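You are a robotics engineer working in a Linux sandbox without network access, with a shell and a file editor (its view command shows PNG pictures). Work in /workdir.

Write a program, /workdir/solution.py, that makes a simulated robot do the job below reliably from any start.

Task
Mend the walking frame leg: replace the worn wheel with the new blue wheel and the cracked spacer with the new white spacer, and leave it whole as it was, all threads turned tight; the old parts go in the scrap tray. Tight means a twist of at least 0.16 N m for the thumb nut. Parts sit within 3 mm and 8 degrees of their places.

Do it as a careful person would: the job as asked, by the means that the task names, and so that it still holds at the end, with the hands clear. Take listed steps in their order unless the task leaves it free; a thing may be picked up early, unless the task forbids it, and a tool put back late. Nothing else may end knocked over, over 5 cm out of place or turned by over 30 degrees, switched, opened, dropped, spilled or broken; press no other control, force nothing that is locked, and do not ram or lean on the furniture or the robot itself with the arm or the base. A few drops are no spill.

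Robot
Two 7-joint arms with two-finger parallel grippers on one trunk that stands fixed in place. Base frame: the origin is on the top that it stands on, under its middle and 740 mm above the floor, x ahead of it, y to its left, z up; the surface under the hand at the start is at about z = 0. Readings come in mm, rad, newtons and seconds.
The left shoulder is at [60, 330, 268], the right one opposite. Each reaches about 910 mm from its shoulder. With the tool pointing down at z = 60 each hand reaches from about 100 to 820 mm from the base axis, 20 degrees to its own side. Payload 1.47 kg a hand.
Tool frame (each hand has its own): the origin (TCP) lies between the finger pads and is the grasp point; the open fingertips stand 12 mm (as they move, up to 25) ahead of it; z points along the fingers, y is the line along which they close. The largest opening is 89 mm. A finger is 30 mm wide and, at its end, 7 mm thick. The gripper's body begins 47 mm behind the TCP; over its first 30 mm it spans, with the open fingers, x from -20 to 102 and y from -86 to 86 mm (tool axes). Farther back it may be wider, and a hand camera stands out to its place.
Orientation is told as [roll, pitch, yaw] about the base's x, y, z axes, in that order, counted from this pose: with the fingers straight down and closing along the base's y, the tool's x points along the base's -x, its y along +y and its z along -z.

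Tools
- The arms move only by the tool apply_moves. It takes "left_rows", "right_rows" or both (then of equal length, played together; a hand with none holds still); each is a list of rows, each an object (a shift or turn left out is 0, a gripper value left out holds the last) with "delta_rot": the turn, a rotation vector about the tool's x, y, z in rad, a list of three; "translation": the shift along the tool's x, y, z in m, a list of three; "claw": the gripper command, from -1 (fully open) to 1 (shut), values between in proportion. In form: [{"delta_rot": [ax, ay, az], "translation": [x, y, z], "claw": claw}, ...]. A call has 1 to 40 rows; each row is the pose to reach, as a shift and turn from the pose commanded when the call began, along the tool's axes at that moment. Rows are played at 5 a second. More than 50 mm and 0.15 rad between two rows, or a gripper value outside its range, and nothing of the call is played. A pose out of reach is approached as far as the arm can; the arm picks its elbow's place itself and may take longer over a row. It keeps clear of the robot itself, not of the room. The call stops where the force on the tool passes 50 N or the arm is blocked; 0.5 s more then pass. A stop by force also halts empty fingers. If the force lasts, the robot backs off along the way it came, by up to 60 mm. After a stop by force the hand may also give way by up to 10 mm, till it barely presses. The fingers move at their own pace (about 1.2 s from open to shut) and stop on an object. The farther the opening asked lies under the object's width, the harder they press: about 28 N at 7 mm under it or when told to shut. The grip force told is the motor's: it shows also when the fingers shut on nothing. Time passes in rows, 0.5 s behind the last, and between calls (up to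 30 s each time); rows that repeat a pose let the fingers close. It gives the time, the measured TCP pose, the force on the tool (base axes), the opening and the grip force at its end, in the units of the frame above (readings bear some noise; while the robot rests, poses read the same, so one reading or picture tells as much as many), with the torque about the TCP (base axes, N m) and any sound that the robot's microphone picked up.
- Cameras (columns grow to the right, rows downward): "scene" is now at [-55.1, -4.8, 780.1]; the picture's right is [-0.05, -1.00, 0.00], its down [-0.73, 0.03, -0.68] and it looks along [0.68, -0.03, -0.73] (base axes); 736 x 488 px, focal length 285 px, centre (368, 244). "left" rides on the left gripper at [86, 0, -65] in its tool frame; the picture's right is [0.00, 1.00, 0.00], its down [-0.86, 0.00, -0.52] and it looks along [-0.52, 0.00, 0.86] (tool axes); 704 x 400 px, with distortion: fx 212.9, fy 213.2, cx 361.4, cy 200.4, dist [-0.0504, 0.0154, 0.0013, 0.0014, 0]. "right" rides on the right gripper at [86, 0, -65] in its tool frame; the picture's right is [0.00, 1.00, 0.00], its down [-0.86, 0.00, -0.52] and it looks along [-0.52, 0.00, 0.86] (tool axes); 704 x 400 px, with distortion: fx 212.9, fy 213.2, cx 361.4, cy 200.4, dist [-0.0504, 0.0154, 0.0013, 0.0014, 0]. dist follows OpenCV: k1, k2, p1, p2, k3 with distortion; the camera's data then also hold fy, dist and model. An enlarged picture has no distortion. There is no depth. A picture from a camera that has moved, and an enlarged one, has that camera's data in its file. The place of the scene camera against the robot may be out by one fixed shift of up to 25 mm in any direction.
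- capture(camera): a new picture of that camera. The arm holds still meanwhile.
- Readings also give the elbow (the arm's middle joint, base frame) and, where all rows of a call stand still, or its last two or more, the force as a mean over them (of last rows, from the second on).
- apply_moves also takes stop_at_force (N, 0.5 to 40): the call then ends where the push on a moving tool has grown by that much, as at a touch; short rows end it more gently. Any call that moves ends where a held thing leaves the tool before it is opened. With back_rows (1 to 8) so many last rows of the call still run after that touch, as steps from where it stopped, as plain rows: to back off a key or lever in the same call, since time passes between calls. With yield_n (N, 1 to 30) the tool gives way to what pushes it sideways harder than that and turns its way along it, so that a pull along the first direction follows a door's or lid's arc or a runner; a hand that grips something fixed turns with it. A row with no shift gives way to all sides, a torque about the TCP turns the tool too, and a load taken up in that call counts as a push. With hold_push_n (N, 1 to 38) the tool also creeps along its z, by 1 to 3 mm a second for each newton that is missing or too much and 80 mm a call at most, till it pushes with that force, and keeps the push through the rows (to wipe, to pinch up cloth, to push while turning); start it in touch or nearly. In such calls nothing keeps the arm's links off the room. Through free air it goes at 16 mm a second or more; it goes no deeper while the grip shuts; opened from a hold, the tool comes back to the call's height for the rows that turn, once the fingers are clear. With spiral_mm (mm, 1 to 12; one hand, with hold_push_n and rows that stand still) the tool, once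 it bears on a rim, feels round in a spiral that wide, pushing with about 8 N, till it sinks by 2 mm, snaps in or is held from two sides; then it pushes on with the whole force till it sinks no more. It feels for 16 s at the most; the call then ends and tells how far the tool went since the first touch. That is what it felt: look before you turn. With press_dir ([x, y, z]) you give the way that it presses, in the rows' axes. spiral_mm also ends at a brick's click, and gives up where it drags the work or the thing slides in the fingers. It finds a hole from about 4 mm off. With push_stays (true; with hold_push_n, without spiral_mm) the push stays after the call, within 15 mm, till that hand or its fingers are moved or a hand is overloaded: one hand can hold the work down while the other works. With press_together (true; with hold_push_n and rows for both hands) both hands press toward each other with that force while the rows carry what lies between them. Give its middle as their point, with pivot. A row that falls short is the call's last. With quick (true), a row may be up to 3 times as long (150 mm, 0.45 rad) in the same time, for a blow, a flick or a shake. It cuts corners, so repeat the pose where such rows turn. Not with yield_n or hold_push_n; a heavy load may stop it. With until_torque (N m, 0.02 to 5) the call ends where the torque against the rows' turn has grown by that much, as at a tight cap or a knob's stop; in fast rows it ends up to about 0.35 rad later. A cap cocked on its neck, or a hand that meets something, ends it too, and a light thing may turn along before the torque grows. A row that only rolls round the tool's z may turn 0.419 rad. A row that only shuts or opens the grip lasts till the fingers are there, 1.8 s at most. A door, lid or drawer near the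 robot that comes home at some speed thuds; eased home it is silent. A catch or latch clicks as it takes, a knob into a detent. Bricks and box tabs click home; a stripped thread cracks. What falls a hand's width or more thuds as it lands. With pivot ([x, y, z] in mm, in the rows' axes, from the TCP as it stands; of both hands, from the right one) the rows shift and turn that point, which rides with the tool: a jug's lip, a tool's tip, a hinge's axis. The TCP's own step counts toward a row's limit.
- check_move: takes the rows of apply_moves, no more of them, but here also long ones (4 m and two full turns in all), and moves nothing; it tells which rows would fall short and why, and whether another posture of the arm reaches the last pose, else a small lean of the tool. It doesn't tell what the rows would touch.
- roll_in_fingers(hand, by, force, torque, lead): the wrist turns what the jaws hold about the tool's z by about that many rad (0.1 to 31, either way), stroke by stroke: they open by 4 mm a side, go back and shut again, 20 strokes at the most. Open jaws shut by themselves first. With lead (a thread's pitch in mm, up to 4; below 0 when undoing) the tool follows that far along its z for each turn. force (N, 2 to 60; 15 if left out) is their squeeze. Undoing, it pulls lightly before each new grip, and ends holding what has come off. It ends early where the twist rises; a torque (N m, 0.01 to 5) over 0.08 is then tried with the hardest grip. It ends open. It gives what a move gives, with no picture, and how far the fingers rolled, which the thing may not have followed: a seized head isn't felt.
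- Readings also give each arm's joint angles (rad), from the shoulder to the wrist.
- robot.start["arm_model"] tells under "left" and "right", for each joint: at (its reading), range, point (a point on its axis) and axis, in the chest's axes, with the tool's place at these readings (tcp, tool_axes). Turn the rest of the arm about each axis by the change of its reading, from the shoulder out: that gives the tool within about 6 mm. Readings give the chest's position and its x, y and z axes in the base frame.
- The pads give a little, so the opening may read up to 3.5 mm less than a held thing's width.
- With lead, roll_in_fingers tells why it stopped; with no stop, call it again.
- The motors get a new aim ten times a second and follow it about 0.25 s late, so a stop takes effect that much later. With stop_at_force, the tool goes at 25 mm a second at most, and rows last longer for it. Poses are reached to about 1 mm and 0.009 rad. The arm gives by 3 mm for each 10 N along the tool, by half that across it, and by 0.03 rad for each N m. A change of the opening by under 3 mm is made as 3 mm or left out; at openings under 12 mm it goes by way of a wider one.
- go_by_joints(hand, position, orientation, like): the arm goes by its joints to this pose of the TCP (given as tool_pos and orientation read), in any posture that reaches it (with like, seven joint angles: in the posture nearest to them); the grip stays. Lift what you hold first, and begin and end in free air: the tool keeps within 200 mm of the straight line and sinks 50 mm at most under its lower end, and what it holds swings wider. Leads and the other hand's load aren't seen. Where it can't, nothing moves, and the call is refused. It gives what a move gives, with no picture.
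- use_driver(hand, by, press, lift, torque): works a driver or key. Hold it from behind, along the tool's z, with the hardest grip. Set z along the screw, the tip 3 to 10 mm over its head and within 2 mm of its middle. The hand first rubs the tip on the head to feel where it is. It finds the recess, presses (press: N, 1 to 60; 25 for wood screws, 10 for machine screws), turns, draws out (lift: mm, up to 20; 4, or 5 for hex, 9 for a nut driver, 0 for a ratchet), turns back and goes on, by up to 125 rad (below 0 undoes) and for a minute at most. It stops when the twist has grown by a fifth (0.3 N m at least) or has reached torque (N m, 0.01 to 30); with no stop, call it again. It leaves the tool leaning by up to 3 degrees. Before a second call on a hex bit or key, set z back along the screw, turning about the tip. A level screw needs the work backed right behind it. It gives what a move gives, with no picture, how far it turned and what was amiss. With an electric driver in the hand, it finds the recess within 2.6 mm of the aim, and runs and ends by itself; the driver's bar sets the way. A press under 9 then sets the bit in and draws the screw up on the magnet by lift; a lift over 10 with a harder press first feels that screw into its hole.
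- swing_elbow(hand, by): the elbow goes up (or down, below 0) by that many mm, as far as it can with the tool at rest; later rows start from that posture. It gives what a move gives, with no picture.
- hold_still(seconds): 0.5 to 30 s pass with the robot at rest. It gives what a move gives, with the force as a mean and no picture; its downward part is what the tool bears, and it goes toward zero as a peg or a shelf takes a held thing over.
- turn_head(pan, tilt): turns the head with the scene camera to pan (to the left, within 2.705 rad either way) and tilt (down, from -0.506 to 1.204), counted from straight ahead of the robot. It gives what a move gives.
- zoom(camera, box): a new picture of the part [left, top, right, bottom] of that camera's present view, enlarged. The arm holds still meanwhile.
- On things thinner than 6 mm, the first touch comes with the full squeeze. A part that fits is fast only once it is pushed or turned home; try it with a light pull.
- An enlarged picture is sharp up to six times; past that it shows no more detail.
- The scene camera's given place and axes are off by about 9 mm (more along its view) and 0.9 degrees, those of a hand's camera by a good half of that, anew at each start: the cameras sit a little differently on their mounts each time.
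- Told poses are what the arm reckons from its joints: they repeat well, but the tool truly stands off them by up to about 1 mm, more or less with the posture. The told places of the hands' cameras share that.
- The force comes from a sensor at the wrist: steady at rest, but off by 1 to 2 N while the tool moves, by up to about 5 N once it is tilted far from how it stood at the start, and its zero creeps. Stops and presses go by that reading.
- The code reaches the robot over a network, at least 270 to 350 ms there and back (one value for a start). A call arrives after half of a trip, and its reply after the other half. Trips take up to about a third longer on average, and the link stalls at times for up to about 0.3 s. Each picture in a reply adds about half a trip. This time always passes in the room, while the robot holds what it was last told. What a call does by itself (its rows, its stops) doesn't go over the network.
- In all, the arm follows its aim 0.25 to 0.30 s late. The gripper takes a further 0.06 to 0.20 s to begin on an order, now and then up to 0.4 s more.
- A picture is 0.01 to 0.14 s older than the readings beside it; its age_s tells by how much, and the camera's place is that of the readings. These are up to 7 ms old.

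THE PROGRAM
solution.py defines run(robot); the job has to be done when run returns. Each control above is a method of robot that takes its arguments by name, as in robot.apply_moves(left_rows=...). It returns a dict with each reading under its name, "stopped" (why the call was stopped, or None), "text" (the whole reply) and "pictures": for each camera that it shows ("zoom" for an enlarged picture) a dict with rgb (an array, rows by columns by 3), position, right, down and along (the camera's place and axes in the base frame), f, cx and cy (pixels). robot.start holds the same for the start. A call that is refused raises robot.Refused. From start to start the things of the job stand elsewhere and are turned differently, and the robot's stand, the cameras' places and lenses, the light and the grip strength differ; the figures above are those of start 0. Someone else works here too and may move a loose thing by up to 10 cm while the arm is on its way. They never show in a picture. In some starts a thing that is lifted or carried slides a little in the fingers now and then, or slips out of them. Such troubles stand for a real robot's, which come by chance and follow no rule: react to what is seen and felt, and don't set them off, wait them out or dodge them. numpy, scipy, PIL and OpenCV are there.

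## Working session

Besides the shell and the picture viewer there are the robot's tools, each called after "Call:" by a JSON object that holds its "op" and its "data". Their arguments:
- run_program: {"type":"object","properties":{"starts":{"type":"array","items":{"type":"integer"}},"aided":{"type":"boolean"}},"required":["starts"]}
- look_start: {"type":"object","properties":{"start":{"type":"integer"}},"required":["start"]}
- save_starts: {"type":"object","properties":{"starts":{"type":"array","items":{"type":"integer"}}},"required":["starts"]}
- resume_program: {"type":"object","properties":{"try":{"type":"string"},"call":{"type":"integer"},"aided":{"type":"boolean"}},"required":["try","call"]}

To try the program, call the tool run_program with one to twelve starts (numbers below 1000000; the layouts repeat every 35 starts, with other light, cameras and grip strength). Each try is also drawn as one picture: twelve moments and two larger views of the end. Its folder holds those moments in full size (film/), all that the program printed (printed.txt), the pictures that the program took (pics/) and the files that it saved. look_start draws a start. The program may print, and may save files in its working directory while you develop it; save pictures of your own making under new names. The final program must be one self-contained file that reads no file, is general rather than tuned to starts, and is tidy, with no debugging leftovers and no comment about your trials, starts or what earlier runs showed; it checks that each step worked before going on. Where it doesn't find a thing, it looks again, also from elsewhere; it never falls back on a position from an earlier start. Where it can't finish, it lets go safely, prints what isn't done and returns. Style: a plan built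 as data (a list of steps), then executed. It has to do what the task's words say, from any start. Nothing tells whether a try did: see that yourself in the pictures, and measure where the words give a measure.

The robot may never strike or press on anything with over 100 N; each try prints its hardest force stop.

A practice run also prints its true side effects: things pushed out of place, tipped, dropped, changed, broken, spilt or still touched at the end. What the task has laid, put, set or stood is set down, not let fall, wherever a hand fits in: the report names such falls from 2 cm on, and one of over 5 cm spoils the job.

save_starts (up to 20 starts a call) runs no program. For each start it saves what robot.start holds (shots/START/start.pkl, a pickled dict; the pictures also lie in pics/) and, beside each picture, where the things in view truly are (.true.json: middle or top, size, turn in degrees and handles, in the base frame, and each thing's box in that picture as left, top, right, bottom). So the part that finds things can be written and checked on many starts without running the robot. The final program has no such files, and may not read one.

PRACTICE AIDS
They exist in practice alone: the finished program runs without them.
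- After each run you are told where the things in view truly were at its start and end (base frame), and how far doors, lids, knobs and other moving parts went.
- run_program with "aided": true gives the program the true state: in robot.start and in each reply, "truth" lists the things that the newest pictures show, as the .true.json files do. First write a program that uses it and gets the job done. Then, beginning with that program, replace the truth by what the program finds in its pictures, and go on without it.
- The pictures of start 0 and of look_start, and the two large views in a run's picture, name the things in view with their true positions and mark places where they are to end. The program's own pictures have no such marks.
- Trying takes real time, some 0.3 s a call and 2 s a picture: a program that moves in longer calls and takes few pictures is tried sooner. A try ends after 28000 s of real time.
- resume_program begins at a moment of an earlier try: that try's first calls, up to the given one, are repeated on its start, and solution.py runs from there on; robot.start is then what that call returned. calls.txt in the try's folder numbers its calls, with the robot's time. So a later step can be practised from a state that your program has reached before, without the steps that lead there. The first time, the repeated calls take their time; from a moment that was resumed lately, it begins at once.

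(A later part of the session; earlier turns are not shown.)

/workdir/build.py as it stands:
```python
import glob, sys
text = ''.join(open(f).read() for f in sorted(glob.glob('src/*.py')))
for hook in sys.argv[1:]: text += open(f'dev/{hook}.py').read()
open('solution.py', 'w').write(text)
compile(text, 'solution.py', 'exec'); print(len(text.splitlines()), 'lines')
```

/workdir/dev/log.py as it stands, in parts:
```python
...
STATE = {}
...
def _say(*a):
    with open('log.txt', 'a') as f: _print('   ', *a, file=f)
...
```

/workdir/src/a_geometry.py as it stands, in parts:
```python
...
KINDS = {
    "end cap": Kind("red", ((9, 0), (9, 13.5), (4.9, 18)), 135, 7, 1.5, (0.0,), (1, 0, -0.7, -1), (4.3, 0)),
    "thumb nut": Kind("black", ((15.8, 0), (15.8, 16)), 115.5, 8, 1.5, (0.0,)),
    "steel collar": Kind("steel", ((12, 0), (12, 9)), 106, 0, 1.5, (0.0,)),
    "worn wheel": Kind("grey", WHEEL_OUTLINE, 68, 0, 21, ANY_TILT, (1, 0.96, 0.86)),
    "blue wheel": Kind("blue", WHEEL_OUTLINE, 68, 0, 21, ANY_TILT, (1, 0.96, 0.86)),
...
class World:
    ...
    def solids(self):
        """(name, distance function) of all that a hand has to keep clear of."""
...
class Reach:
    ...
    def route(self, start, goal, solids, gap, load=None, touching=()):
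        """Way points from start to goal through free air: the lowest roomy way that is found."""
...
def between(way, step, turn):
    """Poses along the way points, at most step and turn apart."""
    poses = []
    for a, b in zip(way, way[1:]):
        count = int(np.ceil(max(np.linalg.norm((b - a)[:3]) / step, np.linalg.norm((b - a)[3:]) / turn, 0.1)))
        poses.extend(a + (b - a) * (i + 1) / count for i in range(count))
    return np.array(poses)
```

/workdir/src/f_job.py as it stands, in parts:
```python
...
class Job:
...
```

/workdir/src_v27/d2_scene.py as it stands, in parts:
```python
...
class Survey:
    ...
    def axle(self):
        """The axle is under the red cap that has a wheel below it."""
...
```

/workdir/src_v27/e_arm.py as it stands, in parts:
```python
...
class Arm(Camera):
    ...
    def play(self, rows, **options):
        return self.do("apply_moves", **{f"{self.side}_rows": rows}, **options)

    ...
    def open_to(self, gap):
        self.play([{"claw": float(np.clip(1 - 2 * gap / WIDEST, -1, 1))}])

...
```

```bash
cd /workdir && cat src/b_choice.py src/e_arm.py
```

```text
# ---------------------------------------------------------------- choosing hand, grip and place

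@dataclass
class Transfer:
    """One carry: the hand, its poses at both ends, and where the part is left."""
    side: str
    take: np.ndarray
    put: np.ndarray
    place: str
    spot: np.ndarray
    cost: float
    open_by: float = OPEN_BY


REACH = {"left": Reach(1), "right": Reach(-1)}
HOVER = 48.0


def lift_from(world, part, spot):
    """How far a part rises from its spot until it, and the empty fingers, are in free air."""
    round_axle = np.linalg.norm((spot - world.axle)[:2]) < part.kind.radius
    return AXLE_TOP + 22 - spot[2] + part.kind.radius * np.hypot(*part.axis[:2]) if round_axle else HOVER


def spots_for(world, part, place):
    """(cost, point) of the spots at this place that could take the part, best first."""
    kind = part.kind
    if place == "axle":
        return [(0.0, at_height(world.axle, kind.seat))]
    if place == "tray":
        middle, angle = world.tray
        offsets = ([(u, 0) for u in (-32, 32)] if kind.is_wheel
                   else itertools.product((-80, -62, 62, 80), (-35, 0, 35)))
        return [(0.0, at_height(middle + u * level(angle) + v * level(angle + np.pi / 2), TRAY_FLOOR))
                for u, v in offsets]
    spots, bare = world.bare_spots
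    spots = spots[(bare > kind.radius + 15) & ~world.in_tray(spots)]
    room = np.min([distance(spots + 10 * UP) for name, distance in world.solids() if name != part.name], axis=0)
    room -= kind.radius
    cost = 0.12 * np.linalg.norm(spots - world.axle, axis=1) + 0.8 * np.maximum(0, 70 - room)
    return [(cost[i], spots[i]) for i in np.argsort(cost) if room[i] > 32]


def station(world, side, part, place, spot, tilt, near=None):
    """(cost, pose) for taking or leaving the upright part at a spot with this lean, or None."""
    kind = part.kind
    if place == "axle" and tilt not in kind.axle_tilts:
        return None
    offset = grip_offset(kind, tilt)
    if offset[2] - TIP_DEPTH > kind.height - 3:
        return None
    solids = [solid for solid in world.solids() if solid[0] != part.name]
    load = load_balls(kind, offset, -downward(tilt)) if place == "tray" else None
    touching = ("axle", "cradle", "tube") if place == "axle" else ()
    return REACH[side].best_heading(spot, offset, tilt, lift_from(world, part, spot), solids,
                                    kind.width + OPEN_BY, load, touching, near)


def best_put(world, side, part, place, tilt, near=None, tries=10, onward=None):
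    """(cost, pose, spot) for leaving the part; onward(spot) gives the cost of what follows from there."""
    best = None
    for spot_cost, spot in spots_for(world, part, place):
        found = station(world, side, part, place, spot, tilt, near)
        later = 0.0 if found is None or onward is None else onward(spot)
        if found is None or later is None:
            continue
        if best is None or spot_cost + found[0] + later < best[0]:
            best = (spot_cost + found[0] + later, found[1], spot)
        tries -= 1
        if tries == 0:
            break
    return best


def choose_transfer(world, part, place, side_costs):
    """The best carry toward the place (straight there, or to a spot on the bench to take it anew), or None."""
    grips = list(itertools.product(REACH, ANY_TILT))

    def grip_cost(side, tilt):
        return side_costs[side] + 45 * abs(tilt)

    takes = {grip: found for grip in grips
             if (found := station(world, grip[0], part, part.place, part.base, grip[1]))}
    options = []
    for (side, tilt), (cost, pose) in takes.items():
        if put := best_put(world, side, part, place, tilt, pose[3]):
            options.append(Transfer(side, pose, put[1], place, put[2], cost + put[0] + grip_cost(side, tilt)))
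    if place != "bench" and takes and min((option.cost for option in options), default=np.inf) > 95:
        ends = {grip: put[0] + grip_cost(*grip) for grip in grips
                if (put := best_put(world, grip[0], part, place, grip[1]))}
        if ends:
            last_side, last_tilt = last = min(ends, key=ends.get)

            def onward(spot):
                again = station(world, last_side, part, "bench", spot, last_tilt)
                return again and again[0] + ends[last]
            for side, tilt in sorted(takes, key=lambda grip: takes[grip][0] + grip_cost(*grip))[:3]:
                cost, pose = takes[side, tilt]
                if put := best_put(world, side, part, "bench", tilt, pose[3], 25, onward):
                    options.append(Transfer(side, pose, put[1], "bench", put[2],
                                            cost + put[0] + grip_cost(side, tilt) + 10))
    return min(options, key=lambda option: option.cost, default=None)


# ---------------------------------------------------------------- standing up a part that has fallen

# Leans of the hand for taking such a part and for leaving it: turned by so much, it settles the new way up.
TURNING_TILTS = [(take, put) for take in ANY_TILT for put in ANY_TILT if abs(take - put) > 1]
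RESCUE_OPEN_BY = 13.0


def rescue_grip(part, upness, take_tilt, put_tilt, shifts):
    """Where in the tool frame the fallen part's middle should lie so that the fingertips stay off the bench."""
    if part.kind.is_wheel:
        return grip_offset(part.kind, put_tilt) - downward(put_tilt) * part.kind.height / 2
    middles = np.array([(x, 0, z) for x in shifts for z in range(12, 24)], float)

    def fingers_below(tilt, part_upness):
        corner = PAD_HALF * abs(np.sin(tilt)) + TIP_DEPTH * np.cos(tilt)
        return corner - middles @ downward(tilt) - part.kind.under_middle(part_upness)
    cost = np.maximum(fingers_below(put_tilt, upness), 0) + 0.6 * middles[:, 2] + 0.2 * abs(middles[:, 0])
    return middles[np.argmin(cost + 10 * np.maximum(fingers_below(take_tilt, part.axis[2]) + 1.2, 0))]


def likeness(pose, poses):
    """How many of the poses are much like this one."""
    return sum(np.linalg.norm((pose - other) * [1, 1, 1, 20, 20]) < 8 for other in poses)


def rescue_holds(part, turning):
    """(heading, lean to take, lean to leave, upward share of the axis then) of the ways to hold a fallen part."""
    bearing, upness = np.arctan2(part.axis[1], part.axis[0]), part.axis[2]
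    quarters = range(4) if abs(upness) < 0.2 and not turning else (0, 2)
    for heading in [None] if abs(upness) > 0.995 else [bearing + quarter * np.pi / 2 for quarter in quarters]:
        lean = np.arctan2(part.axis @ level(heading or 0.0), upness)
        if part.kind.is_wheel:
            yield from ((heading, tilt + lean, tilt, 1.0) for tilt in ANY_TILT)
        elif not turning:
            yield from ((heading, tilt, tilt, upness) for tilt in ANY_TILT)
        else:
            for take, put in TURNING_TILTS:
                then = np.cos(lean + put - take)
                then = abs(then) if part.kind.bore[1] else then
                if then > 0.85 or (upness < -0.5 and then > upness + 0.45):
                    yield heading, take, put, then


def rescue_takes(world, part, turning, side_costs, failed, shifts=(range(-8, 9), [-9], [9])):
    """(cost, side, pose, grip, lean to leave) of the ways to take a fallen part, best first."""
    solids, takes = [solid for solid in world.solids() if solid[0] != part.name], []
    lift = lift_from(world, part, part.base)
    for (heading, take_tilt, put_tilt, upness), shift in itertools.product(rescue_holds(part, turning), shifts):
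        grip = rescue_grip(part, upness, take_tilt, put_tilt, shift)
        gap = part.width_along(level((heading or 0.0) + np.pi / 2)) + RESCUE_OPEN_BY
        for side, reach in REACH.items():
            if take := reach.best_heading(part.middle, grip, take_tilt, lift, solids, gap, only=heading, least_room=-11):
                cost = take[0] + side_costs[side] + 200 * (1 - upness) + 4 * grip[2] + abs(grip[0])
                cost += 80 * abs(put_tilt) + 150 * likeness(take[1], failed)
                takes.append((cost, side, take[1], grip, put_tilt))
    return sorted(takes, key=lambda take: take[0])


def rescue_carries(world, part, place, takes, turns=(None,)):
    """The carries that the best takes allow, best first; turns are the hand's at the end, from straight outward."""
    solids = [solid for solid in world.solids() if solid[0] != part.name]
    spots, carries = spots_for(world, part, place), []
    for cost, side, take, grip, tilt in takes:
        reach, axis = REACH[side], part.axis @ tool_axes(take)
        load = load_balls(part.kind, grip - axis * part.kind.height / 2, axis)
        for (spot_cost, spot), turn in itertools.product(spots[:240:min(1 + len(spots) // 40, 8)], turns):
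            if put := reach.best_heading(spot + UP * part.kind.under_middle(-axis @ downward(tilt)), grip, tilt, HOVER,
                                         solids, part.kind.width + OPEN_BY, load, near=take[3], least_room=5,
                                         only=None if turn is None else reach.outward(spot) + turn):
                carries.append(Transfer(side, take, put[1], place, spot, cost + put[0] + spot_cost / 2, RESCUE_OPEN_BY))
        if len(carries) > 40:
            break
    return sorted(carries, key=lambda carry: carry.cost)


def choose_rescue(world, part, place, side_costs, failed):
    """The best carry for a part that has fallen or is hemmed in, or None.

    It is stood up on the bench, or else laid where that can be done next; scrap goes to the tray as it is.
    failed holds the poses in which the fingers did not get it.
    """
    def onward_cost(carry):
        axis = tool_axes(carry.put) @ (part.axis @ tool_axes(carry.take))
        laid = replace(part, axis=axis, base=at_height(carry.spot, part.middle[2]) - axis * part.kind.height / 2)
        return min((take[0] for take in rescue_takes(world, laid, True, side_costs, [], [range(-8, 9)])
                    if abs(take[4]) < 0.6), default=np.inf)
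    plain = rescue_takes(world, part, False, side_costs, failed)
    carries = rescue_carries(world, part, "tray", plain) if place == "tray" and not part.kind.is_wheel else []
    if not carries:
        takes = plain if part.upright else rescue_takes(world, part, True, side_costs, failed)
        carries = rescue_carries(world, part, "bench", takes)
    if not carries:
        carries = sorted(rescue_carries(world, part, "bench", plain, (0, -1.4, 1.4))[:40],
                         key=lambda carry: carry.cost + onward_cost(carry))
    return carries[0] if carries else None


# ---------------------------------------------------------------- moving one arm

FINGERS_DOWN = np.diag([-1.0, 1.0, -1.0])
WIDEST = 89.0
ROW_STEP, ROW_TURN = 24.0, 0.135
PARKING = np.array([250.0, 560.0, 400.0])


@dataclass
class Hold:
    """A part in the fingers: the middle of its underside and its axis, in the tool frame."""
    part: Part
    offset: np.ndarray
    axis: np.ndarray
    gap: float


class Arm(Camera):
    """An arm, with the camera on its hand."""

    def __init__(self, robot, side):
        super().__init__(robot, side)
        self.side, self.reach = side, REACH[side]
        self.reply = robot.start
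        self.hold = None
        self.calibrated = False
        parking = PARKING * [1, self.reach.sign, 1]
        self.parking = np.array([*parking, self.reach.outward(parking), 0])
        self.first_frame = self.position, self.axes

    def read(self, name):
        return np.array(self.reply[f"{self.side}_{name}"], float)

    @property
    def position(self):
        return self.read("tool_pos")

    @property
    def axes(self):
        return Rotation.from_euler("xyz", self.read("orientation")).as_matrix() @ FINGERS_DOWN

    @property
    def gap(self):
        return float(self.read("finger_gap"))

    @property
    def pose(self):
        """The measured pose; the last joint tells which way round the hand is turned."""
        x, y, z = self.axes.T
        heading = np.arctan2(y[1], y[0]) + np.pi / 2
        about = self.reach.outward(self.position) + self.reach.sign * self.read("joint angles")[6]
        heading += 2 * np.pi * np.round((about - heading) / (2 * np.pi))
        return np.array([*self.position, heading, np.arctan2(-x[2], -z[2])])

    @property
    def elbow_astray(self):
        """Whether the elbow has drifted from where the planned ways expect it."""
        _, shoulder_lean, arm_roll = self.read("joint angles")[:3]
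        off = np.linalg.norm(self.read("elbow") - self.reach.posture(self.pose[None])[3][0])
        return off > 100 or (abs(arm_roll) > 0.8 and shoulder_lean < 0.4)

    @property
    def load(self):
        return self.hold and load_balls(self.hold.part.kind, self.hold.offset, self.hold.axis)

    @property
    def held_base(self):
        return self.position + self.axes @ self.hold.offset

    @property
    def held_middle(self):
        return self.held_base + self.axes @ self.hold.axis * self.hold.part.kind.height / 2

    @property
    def held_lowest(self):
        return self.held_middle[2] - self.hold.part.kind.under_middle((self.axes @ self.hold.axis)[2])

    @property
    def lost_hold(self):
        return self.hold is not None and abs(self.gap - self.hold.gap) > 4

    def heard(self, sound):
        return any(sound in line for line in self.reply["text"].splitlines() if line.startswith("heard"))

    def do(self, control, **arguments):
        """Calls a control and tells why it was stopped, if it was."""
        self.reply = getattr(self.robot, control)(**arguments)
        return self.reply["stopped"]

    def play(self, rows, **options):
        return self.do("apply_moves", **{f"{self.side}_rows": rows}, **options)

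    def shift_row(self, shift):
        return {"translation": (shift @ self.axes / 1000).tolist()}

    def follow(self, way, step=ROW_STEP, opening=None, **options):
        """Goes through the way points, resting for a row at each corner."""
        way = [self.pose, *way]
        legs = [between(pair, step, ROW_TURN) for pair in zip(way, way[1:])]
        poses = np.concatenate([np.vstack([leg, leg[-1:]]) for leg in legs])[:-1]
        while len(poses):
            count = min(40, np.sum(np.cumprod(abs(poses[:, 3] - poses[0, 3]) < 2.5)))
            rows = [{**self.shift_row(pose[:3] - self.position),
                     "delta_rot": Rotation.from_matrix(self.axes.T @ tool_axes(pose)).as_rotvec().tolist(),
                     **({} if opening is None else {"claw": 1 - 2 * opening / WIDEST})} for pose in poses[:count]]
            if stopped := self.play(rows, **options):
                return stopped
            poses = poses[count:]
        return None

    def settle(self, pose):
        """Goes to a pose close by and takes out what is left of the error."""
        for _ in range(2):
            error = abs(self.pose - pose)
            if (error[:3].max() < 0.7 and error[3:].max() < 0.008) or self.follow([pose], step=12):
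                return

    def feel_down(self, by, force, step=2.0):
        """Sinks straight down; tells whether something was touched."""
        return bool(self.follow([raised(self.pose, -by)], step=step, stop_at_force=force))

    def rise(self, to, step=8.0):
        pose = self.pose
        if to > pose[2] + 1:
            self.follow([raised(pose, to - pose[2])], step=step)

    def open_to(self, gap):
        self.play([{"claw": float(np.clip(1 - 2 * gap / WIDEST, -1, 1))}])

    def press_down(self, force, **options):
        return self.play([{}] * 3, hold_push_n=force, press_dir=(-UP @ self.axes).tolist(), **options)

    def strain(self, way, most, done):
        """Pulls (way 1) or pushes (way -1) ever harder, giving way sideways, up to most N; tells if done()."""
        zero, start, aim = self.read("ft_force"), self.position, np.zeros(3)
        force, finished = np.zeros(3), False
        while not finished and -way * force[2] < most and abs(aim[2]) < 45:
            shift = np.array([*(0.25 * force[:2]), 2.5 * way])
            stopped = self.play([self.shift_row(shift / 2), self.shift_row(shift)])
            aim = self.position - start if stopped else aim + shift
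            force = self.read("ft_force") - zero
            finished = done()
            if stopped:
                break
        self.play([{}] * 2)
        if np.linalg.norm(self.read("ft_force") - zero) > 3:
            back = self.position - start - aim
            self.play([self.shift_row(back * share) for share in (0.33, 0.67, 1.0)])
        return finished

    def unfold(self, pose):
        """Goes by the joints to a pose in free air, into the posture with the elbow up."""
        outward = self.reach.outward(pose)
        like = [-self.reach.sign * outward, 0.3, 0, 1.5, 0, 1.2, self.reach.sign * (pose[3] - outward)]
        orientation = Rotation.from_matrix(tool_axes(pose) @ FINGERS_DOWN).as_euler("xyz")
        if self.do("go_by_joints", hand=self.side, position=pose[:3].tolist(),
                   orientation=orientation.tolist(), like=[float(q) for q in like]):
            raise Trouble(f"the {self.side} arm was stopped on its way")

    def high_over(self, point):
        """An easy pose, above all things, in the direction of the point."""
        outward = self.reach.outward(point)
        return np.array([*at_height(self.reach.shoulder + 490 * level(outward), 370), outward, 0])

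    @property
    def view(self):
        return self.view_from(self.position, self.axes)

    def view_from(self, position, axes):
        first, (first_position, first_axes) = self.view_data, self.first_frame
        turn = axes @ first_axes.T
        return Picture({**first, "position": position + turn @ (first["position"] - first_position),
                        **{name: turn @ first[name] for name in ("right", "down", "along")}}, self.mount)

    def viewpoints(self, point, looks, solids):
        """For each (turn, height), a pose within reach from which the camera sees the point well."""
        outward, poses = self.reach.outward(point), []
        for turn, height in looks:
            tried = np.array([[*(point + UP * height - level(outward) * back), outward + turn, tilt]
                              for back in range(0, 176, 35) for tilt in (0, -0.4)])
            roomy = np.min(self.reach.margins(tried, solids, WIDEST), axis=0) > 5
            poses += [pose for pose in tried[roomy] if self.view_from(pose[:3], tool_axes(pose)).faces(point, 50)][:1]
        return poses
```

```bash
cd /workdir && cat src/c_picture.py src/d1_vision.py src/d2_scene.py
```

```text
# ---------------------------------------------------------------- pictures

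class Picture:
    """A picture with its camera; mount holds the camera's shift and turn from its told place."""

    def __init__(self, data, mount=np.zeros(6)):
        self.data, self.rgb = data, data["rgb"]
        told = np.array([data["right"], data["down"], data["along"]], float).T
        self.eye = data["position"] + told @ mount[:3]
        self.axes = told @ Rotation.from_rotvec(mount[3:]).as_matrix()
        self.focal = np.array([data["f"], data.get("fy", data["f"])], float)
        self.centre = np.array([data["cx"], data["cy"]], float)
        self.dist = data.get("dist", np.zeros(5))
        self.size = np.array(self.rgb.shape[1::-1])

    def project(self, points):
        d = (points - self.eye) @ self.axes
        x, y = np.moveaxis(np.clip(d[..., :2] / np.maximum(d[..., 2:], 1e-3), -2.5, 2.5), -1, 0)
        k1, k2, p1, p2, _ = self.dist
        r2 = x * x + y * y
        grow = 1 + k1 * r2 + k2 * r2 * r2
        bent = [x * grow + 2 * p1 * x * y + p2 * (r2 + 2 * x * x), y * grow + p1 * (r2 + 2 * y * y) + 2 * p2 * x * y]
        return np.stack(bent, axis=-1) * self.focal + self.centre

    def shows(self, points, margin=0):
        pixels = self.project(points)
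        return ((pixels >= margin) & (pixels < self.size - margin)).all(axis=-1)

    def faces(self, point, margin=0):
        """Whether it shows the point from well above."""
        return self.shows(point, margin) and unit(self.eye - point)[2] > 0.45

    def on_level(self, pixels, z):
        """The points at height z that an undistorted picture shows at these pixels."""
        flat = (pixels - self.centre) / self.focal
        rays = np.concatenate([flat, np.ones_like(flat[..., :1])], axis=-1) @ self.axes.T
        return self.eye + rays * ((z - self.eye[2]) / np.minimum(rays[..., 2], -1e-3))[..., None]

    def scale_at(self, point):
        """Pixels per mm."""
        return self.focal[0] / max((point - self.eye) @ self.axes[:, 2], 1.0)

    def box_round(self, point, reach):
        """The box of this picture's shape that shows all within reach of the point."""
        half = np.clip(reach * self.scale_at(point) / self.size[1], 1 / 12, 0.49) * self.size
        middle = np.clip(self.project(point), half, self.size - half)
        return [int(v) for v in np.concatenate([middle - half, middle + half])]


def sample(image, pixels):
    return cv2.remap(image, pixels.astype(np.float32), None, cv2.INTER_LINEAR)


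def tones(rgb):
    """Warmth, greenness and brightness of colours, as logs of ratios."""
    red, green, blue = np.moveaxis(np.log(rgb.astype(np.float32) + 8), -1, 0)
    return np.stack([red - blue, green - (red + blue) / 2, (red + green + blue) / 3], axis=-1)


def filled(picture, outlines):
    """The mask of what lies within the convex hulls of these sets of pixels."""
    mask = np.zeros(picture.rgb.shape[:2], np.uint8)
    for pixels in outlines:
        cv2.fillConvexPoly(mask, cv2.convexHull(np.int32(pixels * 16)), 1, shift=4)
    return mask > 0


class Camera:
    """Takes enlarged pictures; its view tells what it would show as it stands."""

    def __init__(self, robot, name):
        self.robot, self.name, self.mount = robot, name, np.zeros(6)
        self.view_data = robot.start["pictures"][name]

    @property
    def view(self):
        return Picture(self.view_data, self.mount)

    def picture(self, point, reach):
        """An enlarged picture of all within reach of the point."""
        reply = self.robot.zoom(camera=self.name, box=self.view.box_round(point, reach))
        return Picture(reply["pictures"]["zoom"], self.mount)


# ---------------------------------------------------------------- finding round parts by their edges

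# Limits of warmth, greenness and brightness (see tones).
COLOURS = {
    "red": ((0.5, 2.5), (-1.0, -0.2), (0, 9)),
    "yellow": ((0.5, 2.0), (0.1, 0.6), (0, 9)),
    "blue": ((-2.0, -0.25), (-0.25, 0.1), (0, 9)),
    "black": ((-0.25, 0.5), (-0.15, 0.18), (0, 4.6)),
    "grey": ((-0.2, 0.55), (-0.15, 0.2), (0, 9)),
    "steel": ((-0.25, 0.55), (-0.15, 0.2), (3.6, 9)),
    "white": ((-0.2, 0.55), (-0.15, 0.2), (4.1, 9)),
}
CLEAR_FIT, FAIR_FIT, FAINT_FIT = 0.48, 0.37, 0.24       # edge scores
COMPASS = level(np.arange(8) * np.pi / 4)[:, :2].T
SIDE_WEIGHTS = np.array([3, 3, 3, 2, 2, 1, 1, 1]) / 16      # the worst sides of an outline count most


def coloured(kind, tone):
    low, high = np.transpose(COLOURS[kind.colour])
    return ((tone > low) & (tone < high)).all(axis=-1)


def edge_image(picture, blur):
    """The structure tensor of the log colours: how much they step, and which way."""
    shade = cv2.GaussianBlur(np.log(picture.rgb.astype(np.float32) + 20), (0, 0), blur)
    down, across = np.gradient(shade * 2.5 * blur, axis=(0, 1))
    return np.stack([dot(across, across), dot(across, down), dot(down, down)], axis=-1).astype(np.float32)


def frames_toward(eye, bases, axes):
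    """For each pose of a part: its frame with x toward the eye, and the eye's distance and height in it."""
    height = dot(eye - bases, axes)[:, None]
    aside = eye - bases - height * axes
    toward = unit(aside + 1e-6)
    return np.stack([toward, np.cross(axes, toward), axes], axis=1), dot(aside, toward)[:, None], height


def edges_of(kind, out, height):
    """Points on the part's edges, their directions and whether the eye sees them, in the frame above."""
    corners = np.array([(kind.bore[0], 0), *kind.outline, (kind.bore[1], kind.height)], float)
    faces = unit(np.diff(corners, axis=0))
    points, ways, seen = [], [], []

    def add(r, z, angle, way, visible):
        angle = np.broadcast_to(angle, visible.shape)
        points.append(level(angle) * r + UP * z)
        ways.append(level(angle + np.pi / 2) if way is None else level(angle) * way[0] + UP * way[1])
        seen.append(visible)

    def facing(face, r, z, angle):
        return face[1] * (out * np.cos(angle) - r) - face[0] * (height - z) > 0

    for i, (r, z) in enumerate(corners):
        angle = np.linspace(0, 2 * np.pi, 16 if r > 7 else 8, endpoint=False) + 0.2
        if r > 0:
            beside = faces[max(i - 1, 0):i + 1]
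            meet = np.any if beside[0, 0] * beside[-1, 1] >= beside[0, 1] * beside[-1, 0] else np.all
            add(r, z, angle, None, meet([facing(face, r, z, angle) for face in beside], axis=0))
    for corner, step, face in zip(corners, np.diff(corners, axis=0), faces):
        count = int(round(step[1] / 5))
        for r, z in (corner + step * (i + 0.5) / count for i in range(count)):
            cosine = (r + face[0] / face[1] * (height - z)) / np.maximum(out, 1e-6)
            add(r, z, np.arccos(np.clip(cosine, -1, 1)) * [-1, 1], face, np.tile(abs(cosine) < 1, 2))
    return [np.concatenate(rows, axis=1) for rows in (points, ways, seen)]


def edge_scores(picture, edges, kind, bases, axes, unhidden=None):
    """From 0 to 1 for each pose: how well the picture's edges run along the part's, on all its sides."""
    frames, out, height = frames_toward(picture.eye, bases, axes)
    points, ways, seen = edges_of(kind, out, height)
    points, ways = bases[:, None] + points @ frames, ways @ frames
    pixels = picture.project(points)
    u, v = np.moveaxis(picture.project(points + 0.2 * ways) - pixels, -1, 0)
    length = np.hypot(u, v) + 1e-9
    u, v = u / length, v / length
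    uu, uv, vv = np.moveaxis(sample(edges, pixels), -1, 0)
    along = np.maximum(uu * u * u + 2 * uv * u * v + vv * v * v, 0)
    across, along = np.sqrt(np.maximum(uu + vv - along, 0)), np.sqrt(along)
    if unhidden:
        seen = seen & unhidden(points)
    x, y = np.moveaxis(pixels - picture.project(bases + axes * kind.height / 2)[:, None], -1, 0)
    outward = np.stack([v, -u], axis=-1) * np.sign(x * v - y * u)[..., None]
    sides = np.maximum(outward @ COMPASS - 0.7, 0) * (seen * length)[..., None]
    scores = np.einsum("nk,nks->ns", (across - along) / (across + along + 0.08), sides) / (sides.sum(axis=1) + 1e-6)
    return np.sort(scores, axis=1) @ SIDE_WEIGHTS


def climb(picture, kind, pose_of, starts, steps, unhidden=None):
    """(score, values) of the best fit near the starts; pose_of turns rows of values into bases and axes."""
    values, steps = np.array(starts, float), np.array(steps, float)
    around = np.array(list(itertools.product(*[(0, -1, 1) if step else (0,) for step in steps])))
    scale = picture.scale_at(pose_of(values)[0][0])
    while True:
        edges = edge_image(picture, max(0.45 * steps[0] * scale, 0.3 * scale, 0.8))
        for _ in range(3):
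            tried = values[:, None] + around * steps
            scores = edge_scores(picture, edges, kind, *pose_of(tried.reshape(-1, len(steps))), unhidden)
            scores = scores.reshape(len(values), -1)
            values = tried[np.arange(len(values)), scores.argmax(axis=1)]
        if steps[0] < 0.12:
            return scores.max(axis=1), values
        steps /= 2


def looks_like(picture, kind, base, axis):
    """Whether the body there (of a wheel, the hub) has the part's colour."""
    one = unit(np.cross(axis, [0.6, 0.8, 0.01]))
    ring = level(np.arange(12) * np.pi / 6) @ [one, np.cross(axis, one), axis] * 0.8 * kind.width / 2
    ends = [base + ring + axis * z for z in (kind.grip_from, kind.height - 1)]
    inside = filled(picture, [picture.project(np.vstack(ends))])
    return inside.any() and coloured(kind, np.median(tones(picture.rgb[inside]), axis=0))


def resting_at(kind, z, upness):
    """The pose_of of a part on a level at height z; its values are its middle's x and y, and its bearing."""
    def pose_of(values):
        axes = level(values[:, 2]) * np.sqrt(1 - upness ** 2) + UP * upness
        return np.insert(values[:, :2], 2, z + kind.under_middle(upness), axis=1) - axes * kind.height / 2, axes
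    return pose_of


def likely_places(picture, edges, kind, point, reach, step):
    """The places within reach of the point at which the picture has edges and the part's colour."""
    span = np.arange(-reach, reach + 1, step)
    places = point + np.stack(np.meshgrid(span, span, 0), axis=-1)[:, :, 0]
    pixels = picture.project(places + UP * (kind.grip_from + kind.height) / 2)
    window = (int(kind.width * picture.scale_at(point)) + 1,) * 2
    colour = cv2.blur(coloured(kind, tones(picture.rgb)).astype(np.float32), window)
    busy = cv2.blur((edges[..., 0] + edges[..., 2] > 0.1 ** 2).astype(np.float32), window)
    return places[(sample(colour, pixels) > 0.3) & (sample(busy, pixels) > 0.08)]


def candidates(picture, kind, point, reach, rests, free=None):
    """(score, base, axis) of the fits of a part that rests within reach of the point, at its height, best first."""
    scale = picture.scale_at(point)
    step = max(1.7 / scale, 1.5, kind.radius / 20)
    edges = edge_image(picture, 0.5 * step * scale)
    places, fits = likely_places(picture, edges, kind, point, reach, step), []
    if free and len(places):
        places = places[free(places)]
    for upness in rests if len(places) else ():
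        pose_of, leans = resting_at(kind, point[2], upness), abs(upness) < 1
        bearings = np.arange(16 if not kind.bore[1] else 8) * np.pi / (4 if kind.is_wheel else 8) if leans else np.zeros(1)
        scores = np.array([edge_scores(picture, edges, kind, *pose_of(np.insert(places[:, :2], 2, bearing, axis=1)))
                           for bearing in bearings])
        bearings, scores, starts = bearings[scores.argmax(axis=0)], scores.max(axis=0), []
        while len(starts) < 3 + reach / 20 and scores.max() > 0:
            best = scores.argmax()
            starts.append([*places[best, :2], bearings[best]])
            scores[np.linalg.norm(places - places[best], axis=1) < 3 * step] = 0
        if starts:
            scores, values = climb(picture, kind, pose_of, starts, [step / 2, step / 2, 0.2 * leans])
            fits += [fit for fit in zip(scores, *pose_of(values)) if looks_like(picture, kind, *fit[1:])]
    fits = [fit for fit in fits if not free or free(at_height(fit[1] + fit[2] * kind.height / 2, point[2])[None])]
    return sorted(fits, key=lambda fit: -fit[0])


def find_part(picture, world, part, point, reach):
    """The fits of the part near the point, however it rests, at places where it could be seen."""
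    return candidates(picture, part.kind, point, reach, part.kind.rests,
                      lambda places: ~world.hides(part, places, picture.eye))


def slid(picture, kind, base, axis, ways, starts, steps, unhidden=None):
    """(score, base) of the best fit of a part that can only shift along these ways."""
    def pose_of(values):
        return base + values @ ways, np.tile(axis, (len(values), 1))
    scores, values = climb(picture, kind, pose_of, starts, steps, unhidden)
    base = base + values[scores.argmax()] @ ways
    return scores.max() * looks_like(picture, kind, base, axis), base


def sized_up(picture, kind, base, axis):
    """A fit in which the part's distance is free too; its size in the picture tells that."""
    ray = unit(base + axis * kind.height / 2 - picture.eye)
    side = unit(np.cross(ray, UP))
    ways = np.array([side, np.cross(ray, side), ray])
    return slid(picture, kind, base, axis, ways, [(0, 0, farther) for farther in (0, -12, 12)], [1, 1, 5])


def leaned(picture, kind, base, axis):
    """(score, base, axis) of a fit in which the part's distance and lean are free too."""
    middle = base + axis * kind.height / 2
    ray = unit(middle - picture.eye)
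    side = unit(np.cross(ray, UP))

    def pose_of(values):
        axes = unit(axis + np.insert(values[:, 3:], 2, 0, axis=1))
        return middle + values[:, :3] @ [side, np.cross(ray, side), ray] - axes * kind.height / 2, axes
    scores, values = climb(picture, kind, pose_of, [(0, 0, nearer, 0, 0) for nearer in (0, -15)], [2, 2, 6, 0.08, 0.08])
    base, axis = (rows[scores.argmax()] for rows in pose_of(values))
    return scores.max() * looks_like(picture, kind, base, axis), base, axis


def closer_fit(picture, world, part, score, base, axis):
    """(score, base, axis) of a fit again, freed from its level if the part seems to rest on something else."""
    if part.kind.is_wheel and (axis[2] < 1 or score < CLEAR_FIT):
        score, base, axis = leaned(picture, part.kind, base, axis)
    elif (sized := sized_up(picture, part.kind, base, axis))[1][2] > base[2] + 7 or part.place == "perch":
        score, base = sized
    return score * world.bears(part, base + axis * part.kind.height / 2, axis[2]), base, axis


def find_on_axle(picture, kind, axle):
    """(score, base) of the part's best fit at any height from its seat to the axle's tip."""
    ways = np.array([UP, unit(np.cross(axle - picture.eye, UP))])
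    return slid(picture, kind, axle, UP, ways, [(z, 0) for z in np.arange(kind.seat, AXLE_TOP + 1, 3)], [1, 0.7])


def find_held(picture, arm):
    """(score, offset) of the held part, which may have sunk a little between the pads."""
    hold, position, axes = arm.hold, arm.position, arm.axes

    def unhidden(points):
        _, y, z = np.moveaxis((points - position) @ axes, -1, 0)
        return (abs(y) < hold.gap / 2 - 1) | (abs(y) > hold.gap / 2 + 15) & (z > TIP_DEPTH)
    ways = np.array([downward(0.4), [0, 1, 0]]) @ axes.T
    score, base = slid(picture, hold.part.kind, arm.held_base, axes @ hold.axis, ways,
                       [(sunk, 0) for sunk in range(-4, 11, 2)], [0.7, 0.4], unhidden)
    return score, (base - position) @ axes * [1, 0, 1]


def solve_mount(sightings, part):
    """(camera's error, part's base, misfit) that best explain these (picture, base seen in it)."""
    middle = part.axis * part.kind.height / 2

    def errors(values):
        rows = [values[:6] / [4, 4, 4, 0.008, 0.008, 0.008]]
        for picture, base in sightings:
            camera = Picture(picture.data, values[:6])
            expected = (at_height(values[6:], part.base[2]) + middle - camera.eye) @ camera.axes
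            seen = (base + middle - picture.eye) @ picture.axes
            distance = np.linalg.norm(seen)
            rows += [(unit(expected) * distance - seen) / 0.3, [(np.linalg.norm(expected) / distance - 1) / 0.015]]
        return np.concatenate(rows)
    start = [0, 0, 0, 0, 0, 0, *sightings[0][1][:2]]
    fit = least_squares(errors, start, loss="soft_l1", x_scale=[1, 1, 1, 0.002, 0.002, 0.002, 1, 1])
    return fit.x[:6], at_height(fit.x[6:], part.base[2]), fit.cost


# ---------------------------------------------------------------- finding the big things by their colours

BENCH_FROM = 165.0          # nearer than this is the robot's own stand
WORK_AREA = np.array([[x, y, 0] for x in range(450, 800, 20) for y in range(-450, 450, 20)], float)


def blobs(mask, least):
    """The pixels of each connected patch that has at least so many, the largest first."""
    _, labels, stats, _ = cv2.connectedComponentsWithStats(mask.astype(np.uint8))
    sizes = stats[:, cv2.CC_STAT_AREA]
    return [np.argwhere(labels == i)[:, ::-1] for i in np.argsort(-sizes) if i > 0 and sizes[i] >= least]


def box_corners(along, across, height):
    return np.array(list(itertools.product(along, across, (0, height))), float)


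def fit_outline(picture, worth, bodies, starts, steps):
    """(x, y, angle) at which the convex bodies cover the pixels of most worth, and their mean worth."""
    def covered(place):
        axes = Rotation.from_euler("z", place[2]).as_matrix()
        return worth[filled(picture, [picture.project(body @ axes.T + at_height(place, 0)) for body in bodies])]

    def gain(place):
        return covered(place).sum()
    best, steps = max(np.array(starts, float), key=gain), np.diag(steps)
    for halvings in np.repeat(range(6), 5):
        best = max([best, *(best + steps / 2 ** halvings), *(best - steps / 2 ** halvings)], key=gain)
    return best, gain(best) / max(len(covered(best)), 1)


def find_tray(picture):
    """(middle, angle) of the green tray, or None.  Things may hide parts of it, but bare bench can't."""
    warm, green, bright = np.moveaxis(tones(cv2.GaussianBlur(picture.rgb, (0, 0), 0.8)), -1, 0)
    green, bare = green > 0.27, (warm < 0.1) & (green < 0.15) & (bright > 4.2)
    for patch in blobs(green, 300)[:1]:
        middle = picture.on_level(patch.mean(axis=0), TRAY_WALL / 2)
        starts = [(*middle[:2], angle) for angle in np.arange(0, np.pi, 0.2)]
        body = box_corners(*np.outer(TRAY_HALF, (-1, 1)), TRAY_WALL)
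        place, worth = fit_outline(picture, 1.0 * green - bare - 0.05, [body], starts, [16, 16, 0.1])
        if worth > 0.2:
            return at_height(place, 0), place[2]
    return None


class Survey:
    """A picture of the whole bench, sorted by colour."""

    def __init__(self, picture):
        self.picture = picture
        tone = tones(cv2.GaussianBlur(picture.rgb, (0, 0), 0.8))
        tone -= np.median(sample(tone, picture.project(WORK_AREA)[None])[0], axis=0)
        warm, green, bright = np.moveaxis(tone, -1, 0)
        self.bare = (abs(warm) < 0.17) & (abs(green) < 0.07) & (abs(bright + 0.1) < 0.7)
        pixels = np.moveaxis(np.indices(picture.size), 0, -1).transpose(1, 0, 2)
        bench = filled(picture, blobs(self.bare, 1)[:1]) & (picture.on_level(pixels, 0)[..., 0] > BENCH_FROM)
        self.red = bench & (warm > 0.7) & (green < -0.25)
        self.wood = bench & (warm > 0.9) & (green > -0.25)
        self.cream = bench & (warm > 0.17) & (warm < 0.8) & (abs(green) < 0.12) & (bright > -0.7)

    def axle(self):
        """The axle is under the red cap that has a wheel below it."""
        wheel, cap = KINDS["worn wheel"], KINDS["end cap"]
        spots = [self.picture.on_level(blob.mean(axis=0), cap.seat + cap.height / 2) for blob in blobs(self.red, 12)]
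        if spots:
            scores, _ = climb(self.picture, wheel, resting_at(wheel, wheel.seat, 1), spots, [3, 3, 0])
            if scores.max() > 0.2:
                return at_height(spots[scores.argmax()], 0)
        raise Trouble("the leg is not in sight")

    def leg_angle(self, axle):
        bodies = [box_corners((start, end), (-half, half), height) for start, end, half, height in LEG_BLOCKS[:2]]
        starts = [(*axle[:2], angle) for angle in np.arange(-np.pi, np.pi, 0.1)]
        return fit_outline(self.picture, self.wood - 0.3 * self.bare, bodies, starts, [0, 0, 0.05])[0][2]

    def leaflet(self):
        foot, top, heel = ([(u, v, z) for v in (-LEAFLET_HALF, LEAFLET_HALF)] for u, z in LEAFLET_SIDE)
        starts = list(itertools.product(range(200, 600, 40), range(-400, 401, 50), (-0.3, 0, 0.3)))
        place, worth = fit_outline(self.picture, 1.0 * self.cream - self.bare, np.array([foot + top, foot + heel]),
                                   starts, [20, 20, 0.15])
        if worth < 0.6:
            raise Trouble("the leaflet does not stand on its foot")
        return at_height(place, 0), Rotation.from_euler("z", place[2]).as_matrix()

    def bare_spots(self, axle):
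        """Points round the axle, and how far the bench is bare all round each."""
        step = 5
        points = axle + np.stack(np.meshgrid(range(-400, 401, step), range(-600, 601, step), 0), axis=-1)[:, :, 0]
        bare = sample(cv2.medianBlur(self.bare.astype(np.uint8), 5), self.picture.project(points))
        room = step * cv2.distanceTransform(np.pad(bare, 1), cv2.DIST_L2, 5)[1:-1, 1:-1]
        return points[::5, ::5].reshape(-1, 3), room[::5, ::5].ravel()

    def tell(self, world):
        world.leg_angle, world.leaflet = self.leg_angle(world.axle), self.leaflet()
        world.tray, world.bare_spots = find_tray(self.picture), self.bare_spots(world.axle)
        if world.tray is None:
            raise Trouble("the scrap tray is not in sight")
```

```bash
cd /workdir && cat > dev/drop.py <<'EOF'


# ======== dev hook: let parts fall on the way, and leave the recovery to the program
_go = Job.go
def _dropping_go(self, arm, goal, opening=None):
    if 'rng' not in STATE and arm.hold:
        rng = STATE['rng'] = np.random.default_rng(int(abs(self.world.axle[0] * 977 + self.world.axle[1] * 131)) + 5)
        chosen = rng.choice(list(KINDS), 2, replace=False)
        STATE['drops'] = {n: (int(rng.integers(2 if n in ('end cap', 'thumb nut', 'steel collar') else 1)) if n in chosen else -1) for n in KINDS}
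        _say('DROPS', STATE['drops'])
    if arm.hold and arm.hold.part.place == 'hand':
        name, rng = arm.hold.part.name, STATE['rng']
        STATE['drops'][name] -= 1
        if STATE['drops'][name] == -1:
            poses = between(arm.reach.route(arm.pose, goal, self.world.solids(), arm.gap, arm.load), 10, 0.1)
            pose = poses[int(len(poses) * rng.uniform(0.1, 0.9))]
            _go(self, arm, pose)
            _say('DROPPING', name, pose)
            arm.open_to(arm.gap + 14); arm.play([{}] * 2); arm.open_to(0)
    return _go(self, arm, goal, opening)
Job.go = _dropping_go
EOF
python3 build.py log vlog drop && cat dev/drops.py | head -40
```

```text
1873 lines
import re,sys,glob
for d in sorted(glob.glob(f'runs/{sys.argv[1]}_start*'),key=lambda d:int(d.split('start')[1])):
    L=open(d+'/log.txt').read().split('\n'); out=[]
    for i,l in enumerate(L):
        if m:=re.search(r'>>   the (.*) slipped',l):
            name=m[1]; t=None
            for k in L[i:i+400]:
                if name in k and (t:=re.search(r"\('true', \[(.*?)\], 'tilt', (\d+)\)",k)): break
            z=[x for x in L[max(i-5,0):i] if re.search(r'#\d+ t\d+',x)][-1]; z=re.search(r'\[(.*?)\]',z)[1].split()
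            out.append(f"\n   {name} from {[round(float(v)) for v in z[:3]]} -> {t and t[1]} tilt {t and t[2]}")
        if (m:=re.search(r'choose_rescue (\w+ \w+) \[.*?\] \[(.*?)\] (\w+) \[(.*?)\] -> \[(.*?)\]',l)) and len(out)<14:
            t=None
            for k in L[i+1:i+30]:
                if 'choose_' in k or '>>' in k: break
                if m[1] in k: t=re.search(r"'tilt', (\d+)\)",k) or t
            out.append(f"[{float(m[2].split()[2]):.1f}:{float(m[4].split()[4]):.2f}>{float(m[5].split()[4]):.2f}={t and t[1]}]")
    print(d.split('_')[1],*out)
```

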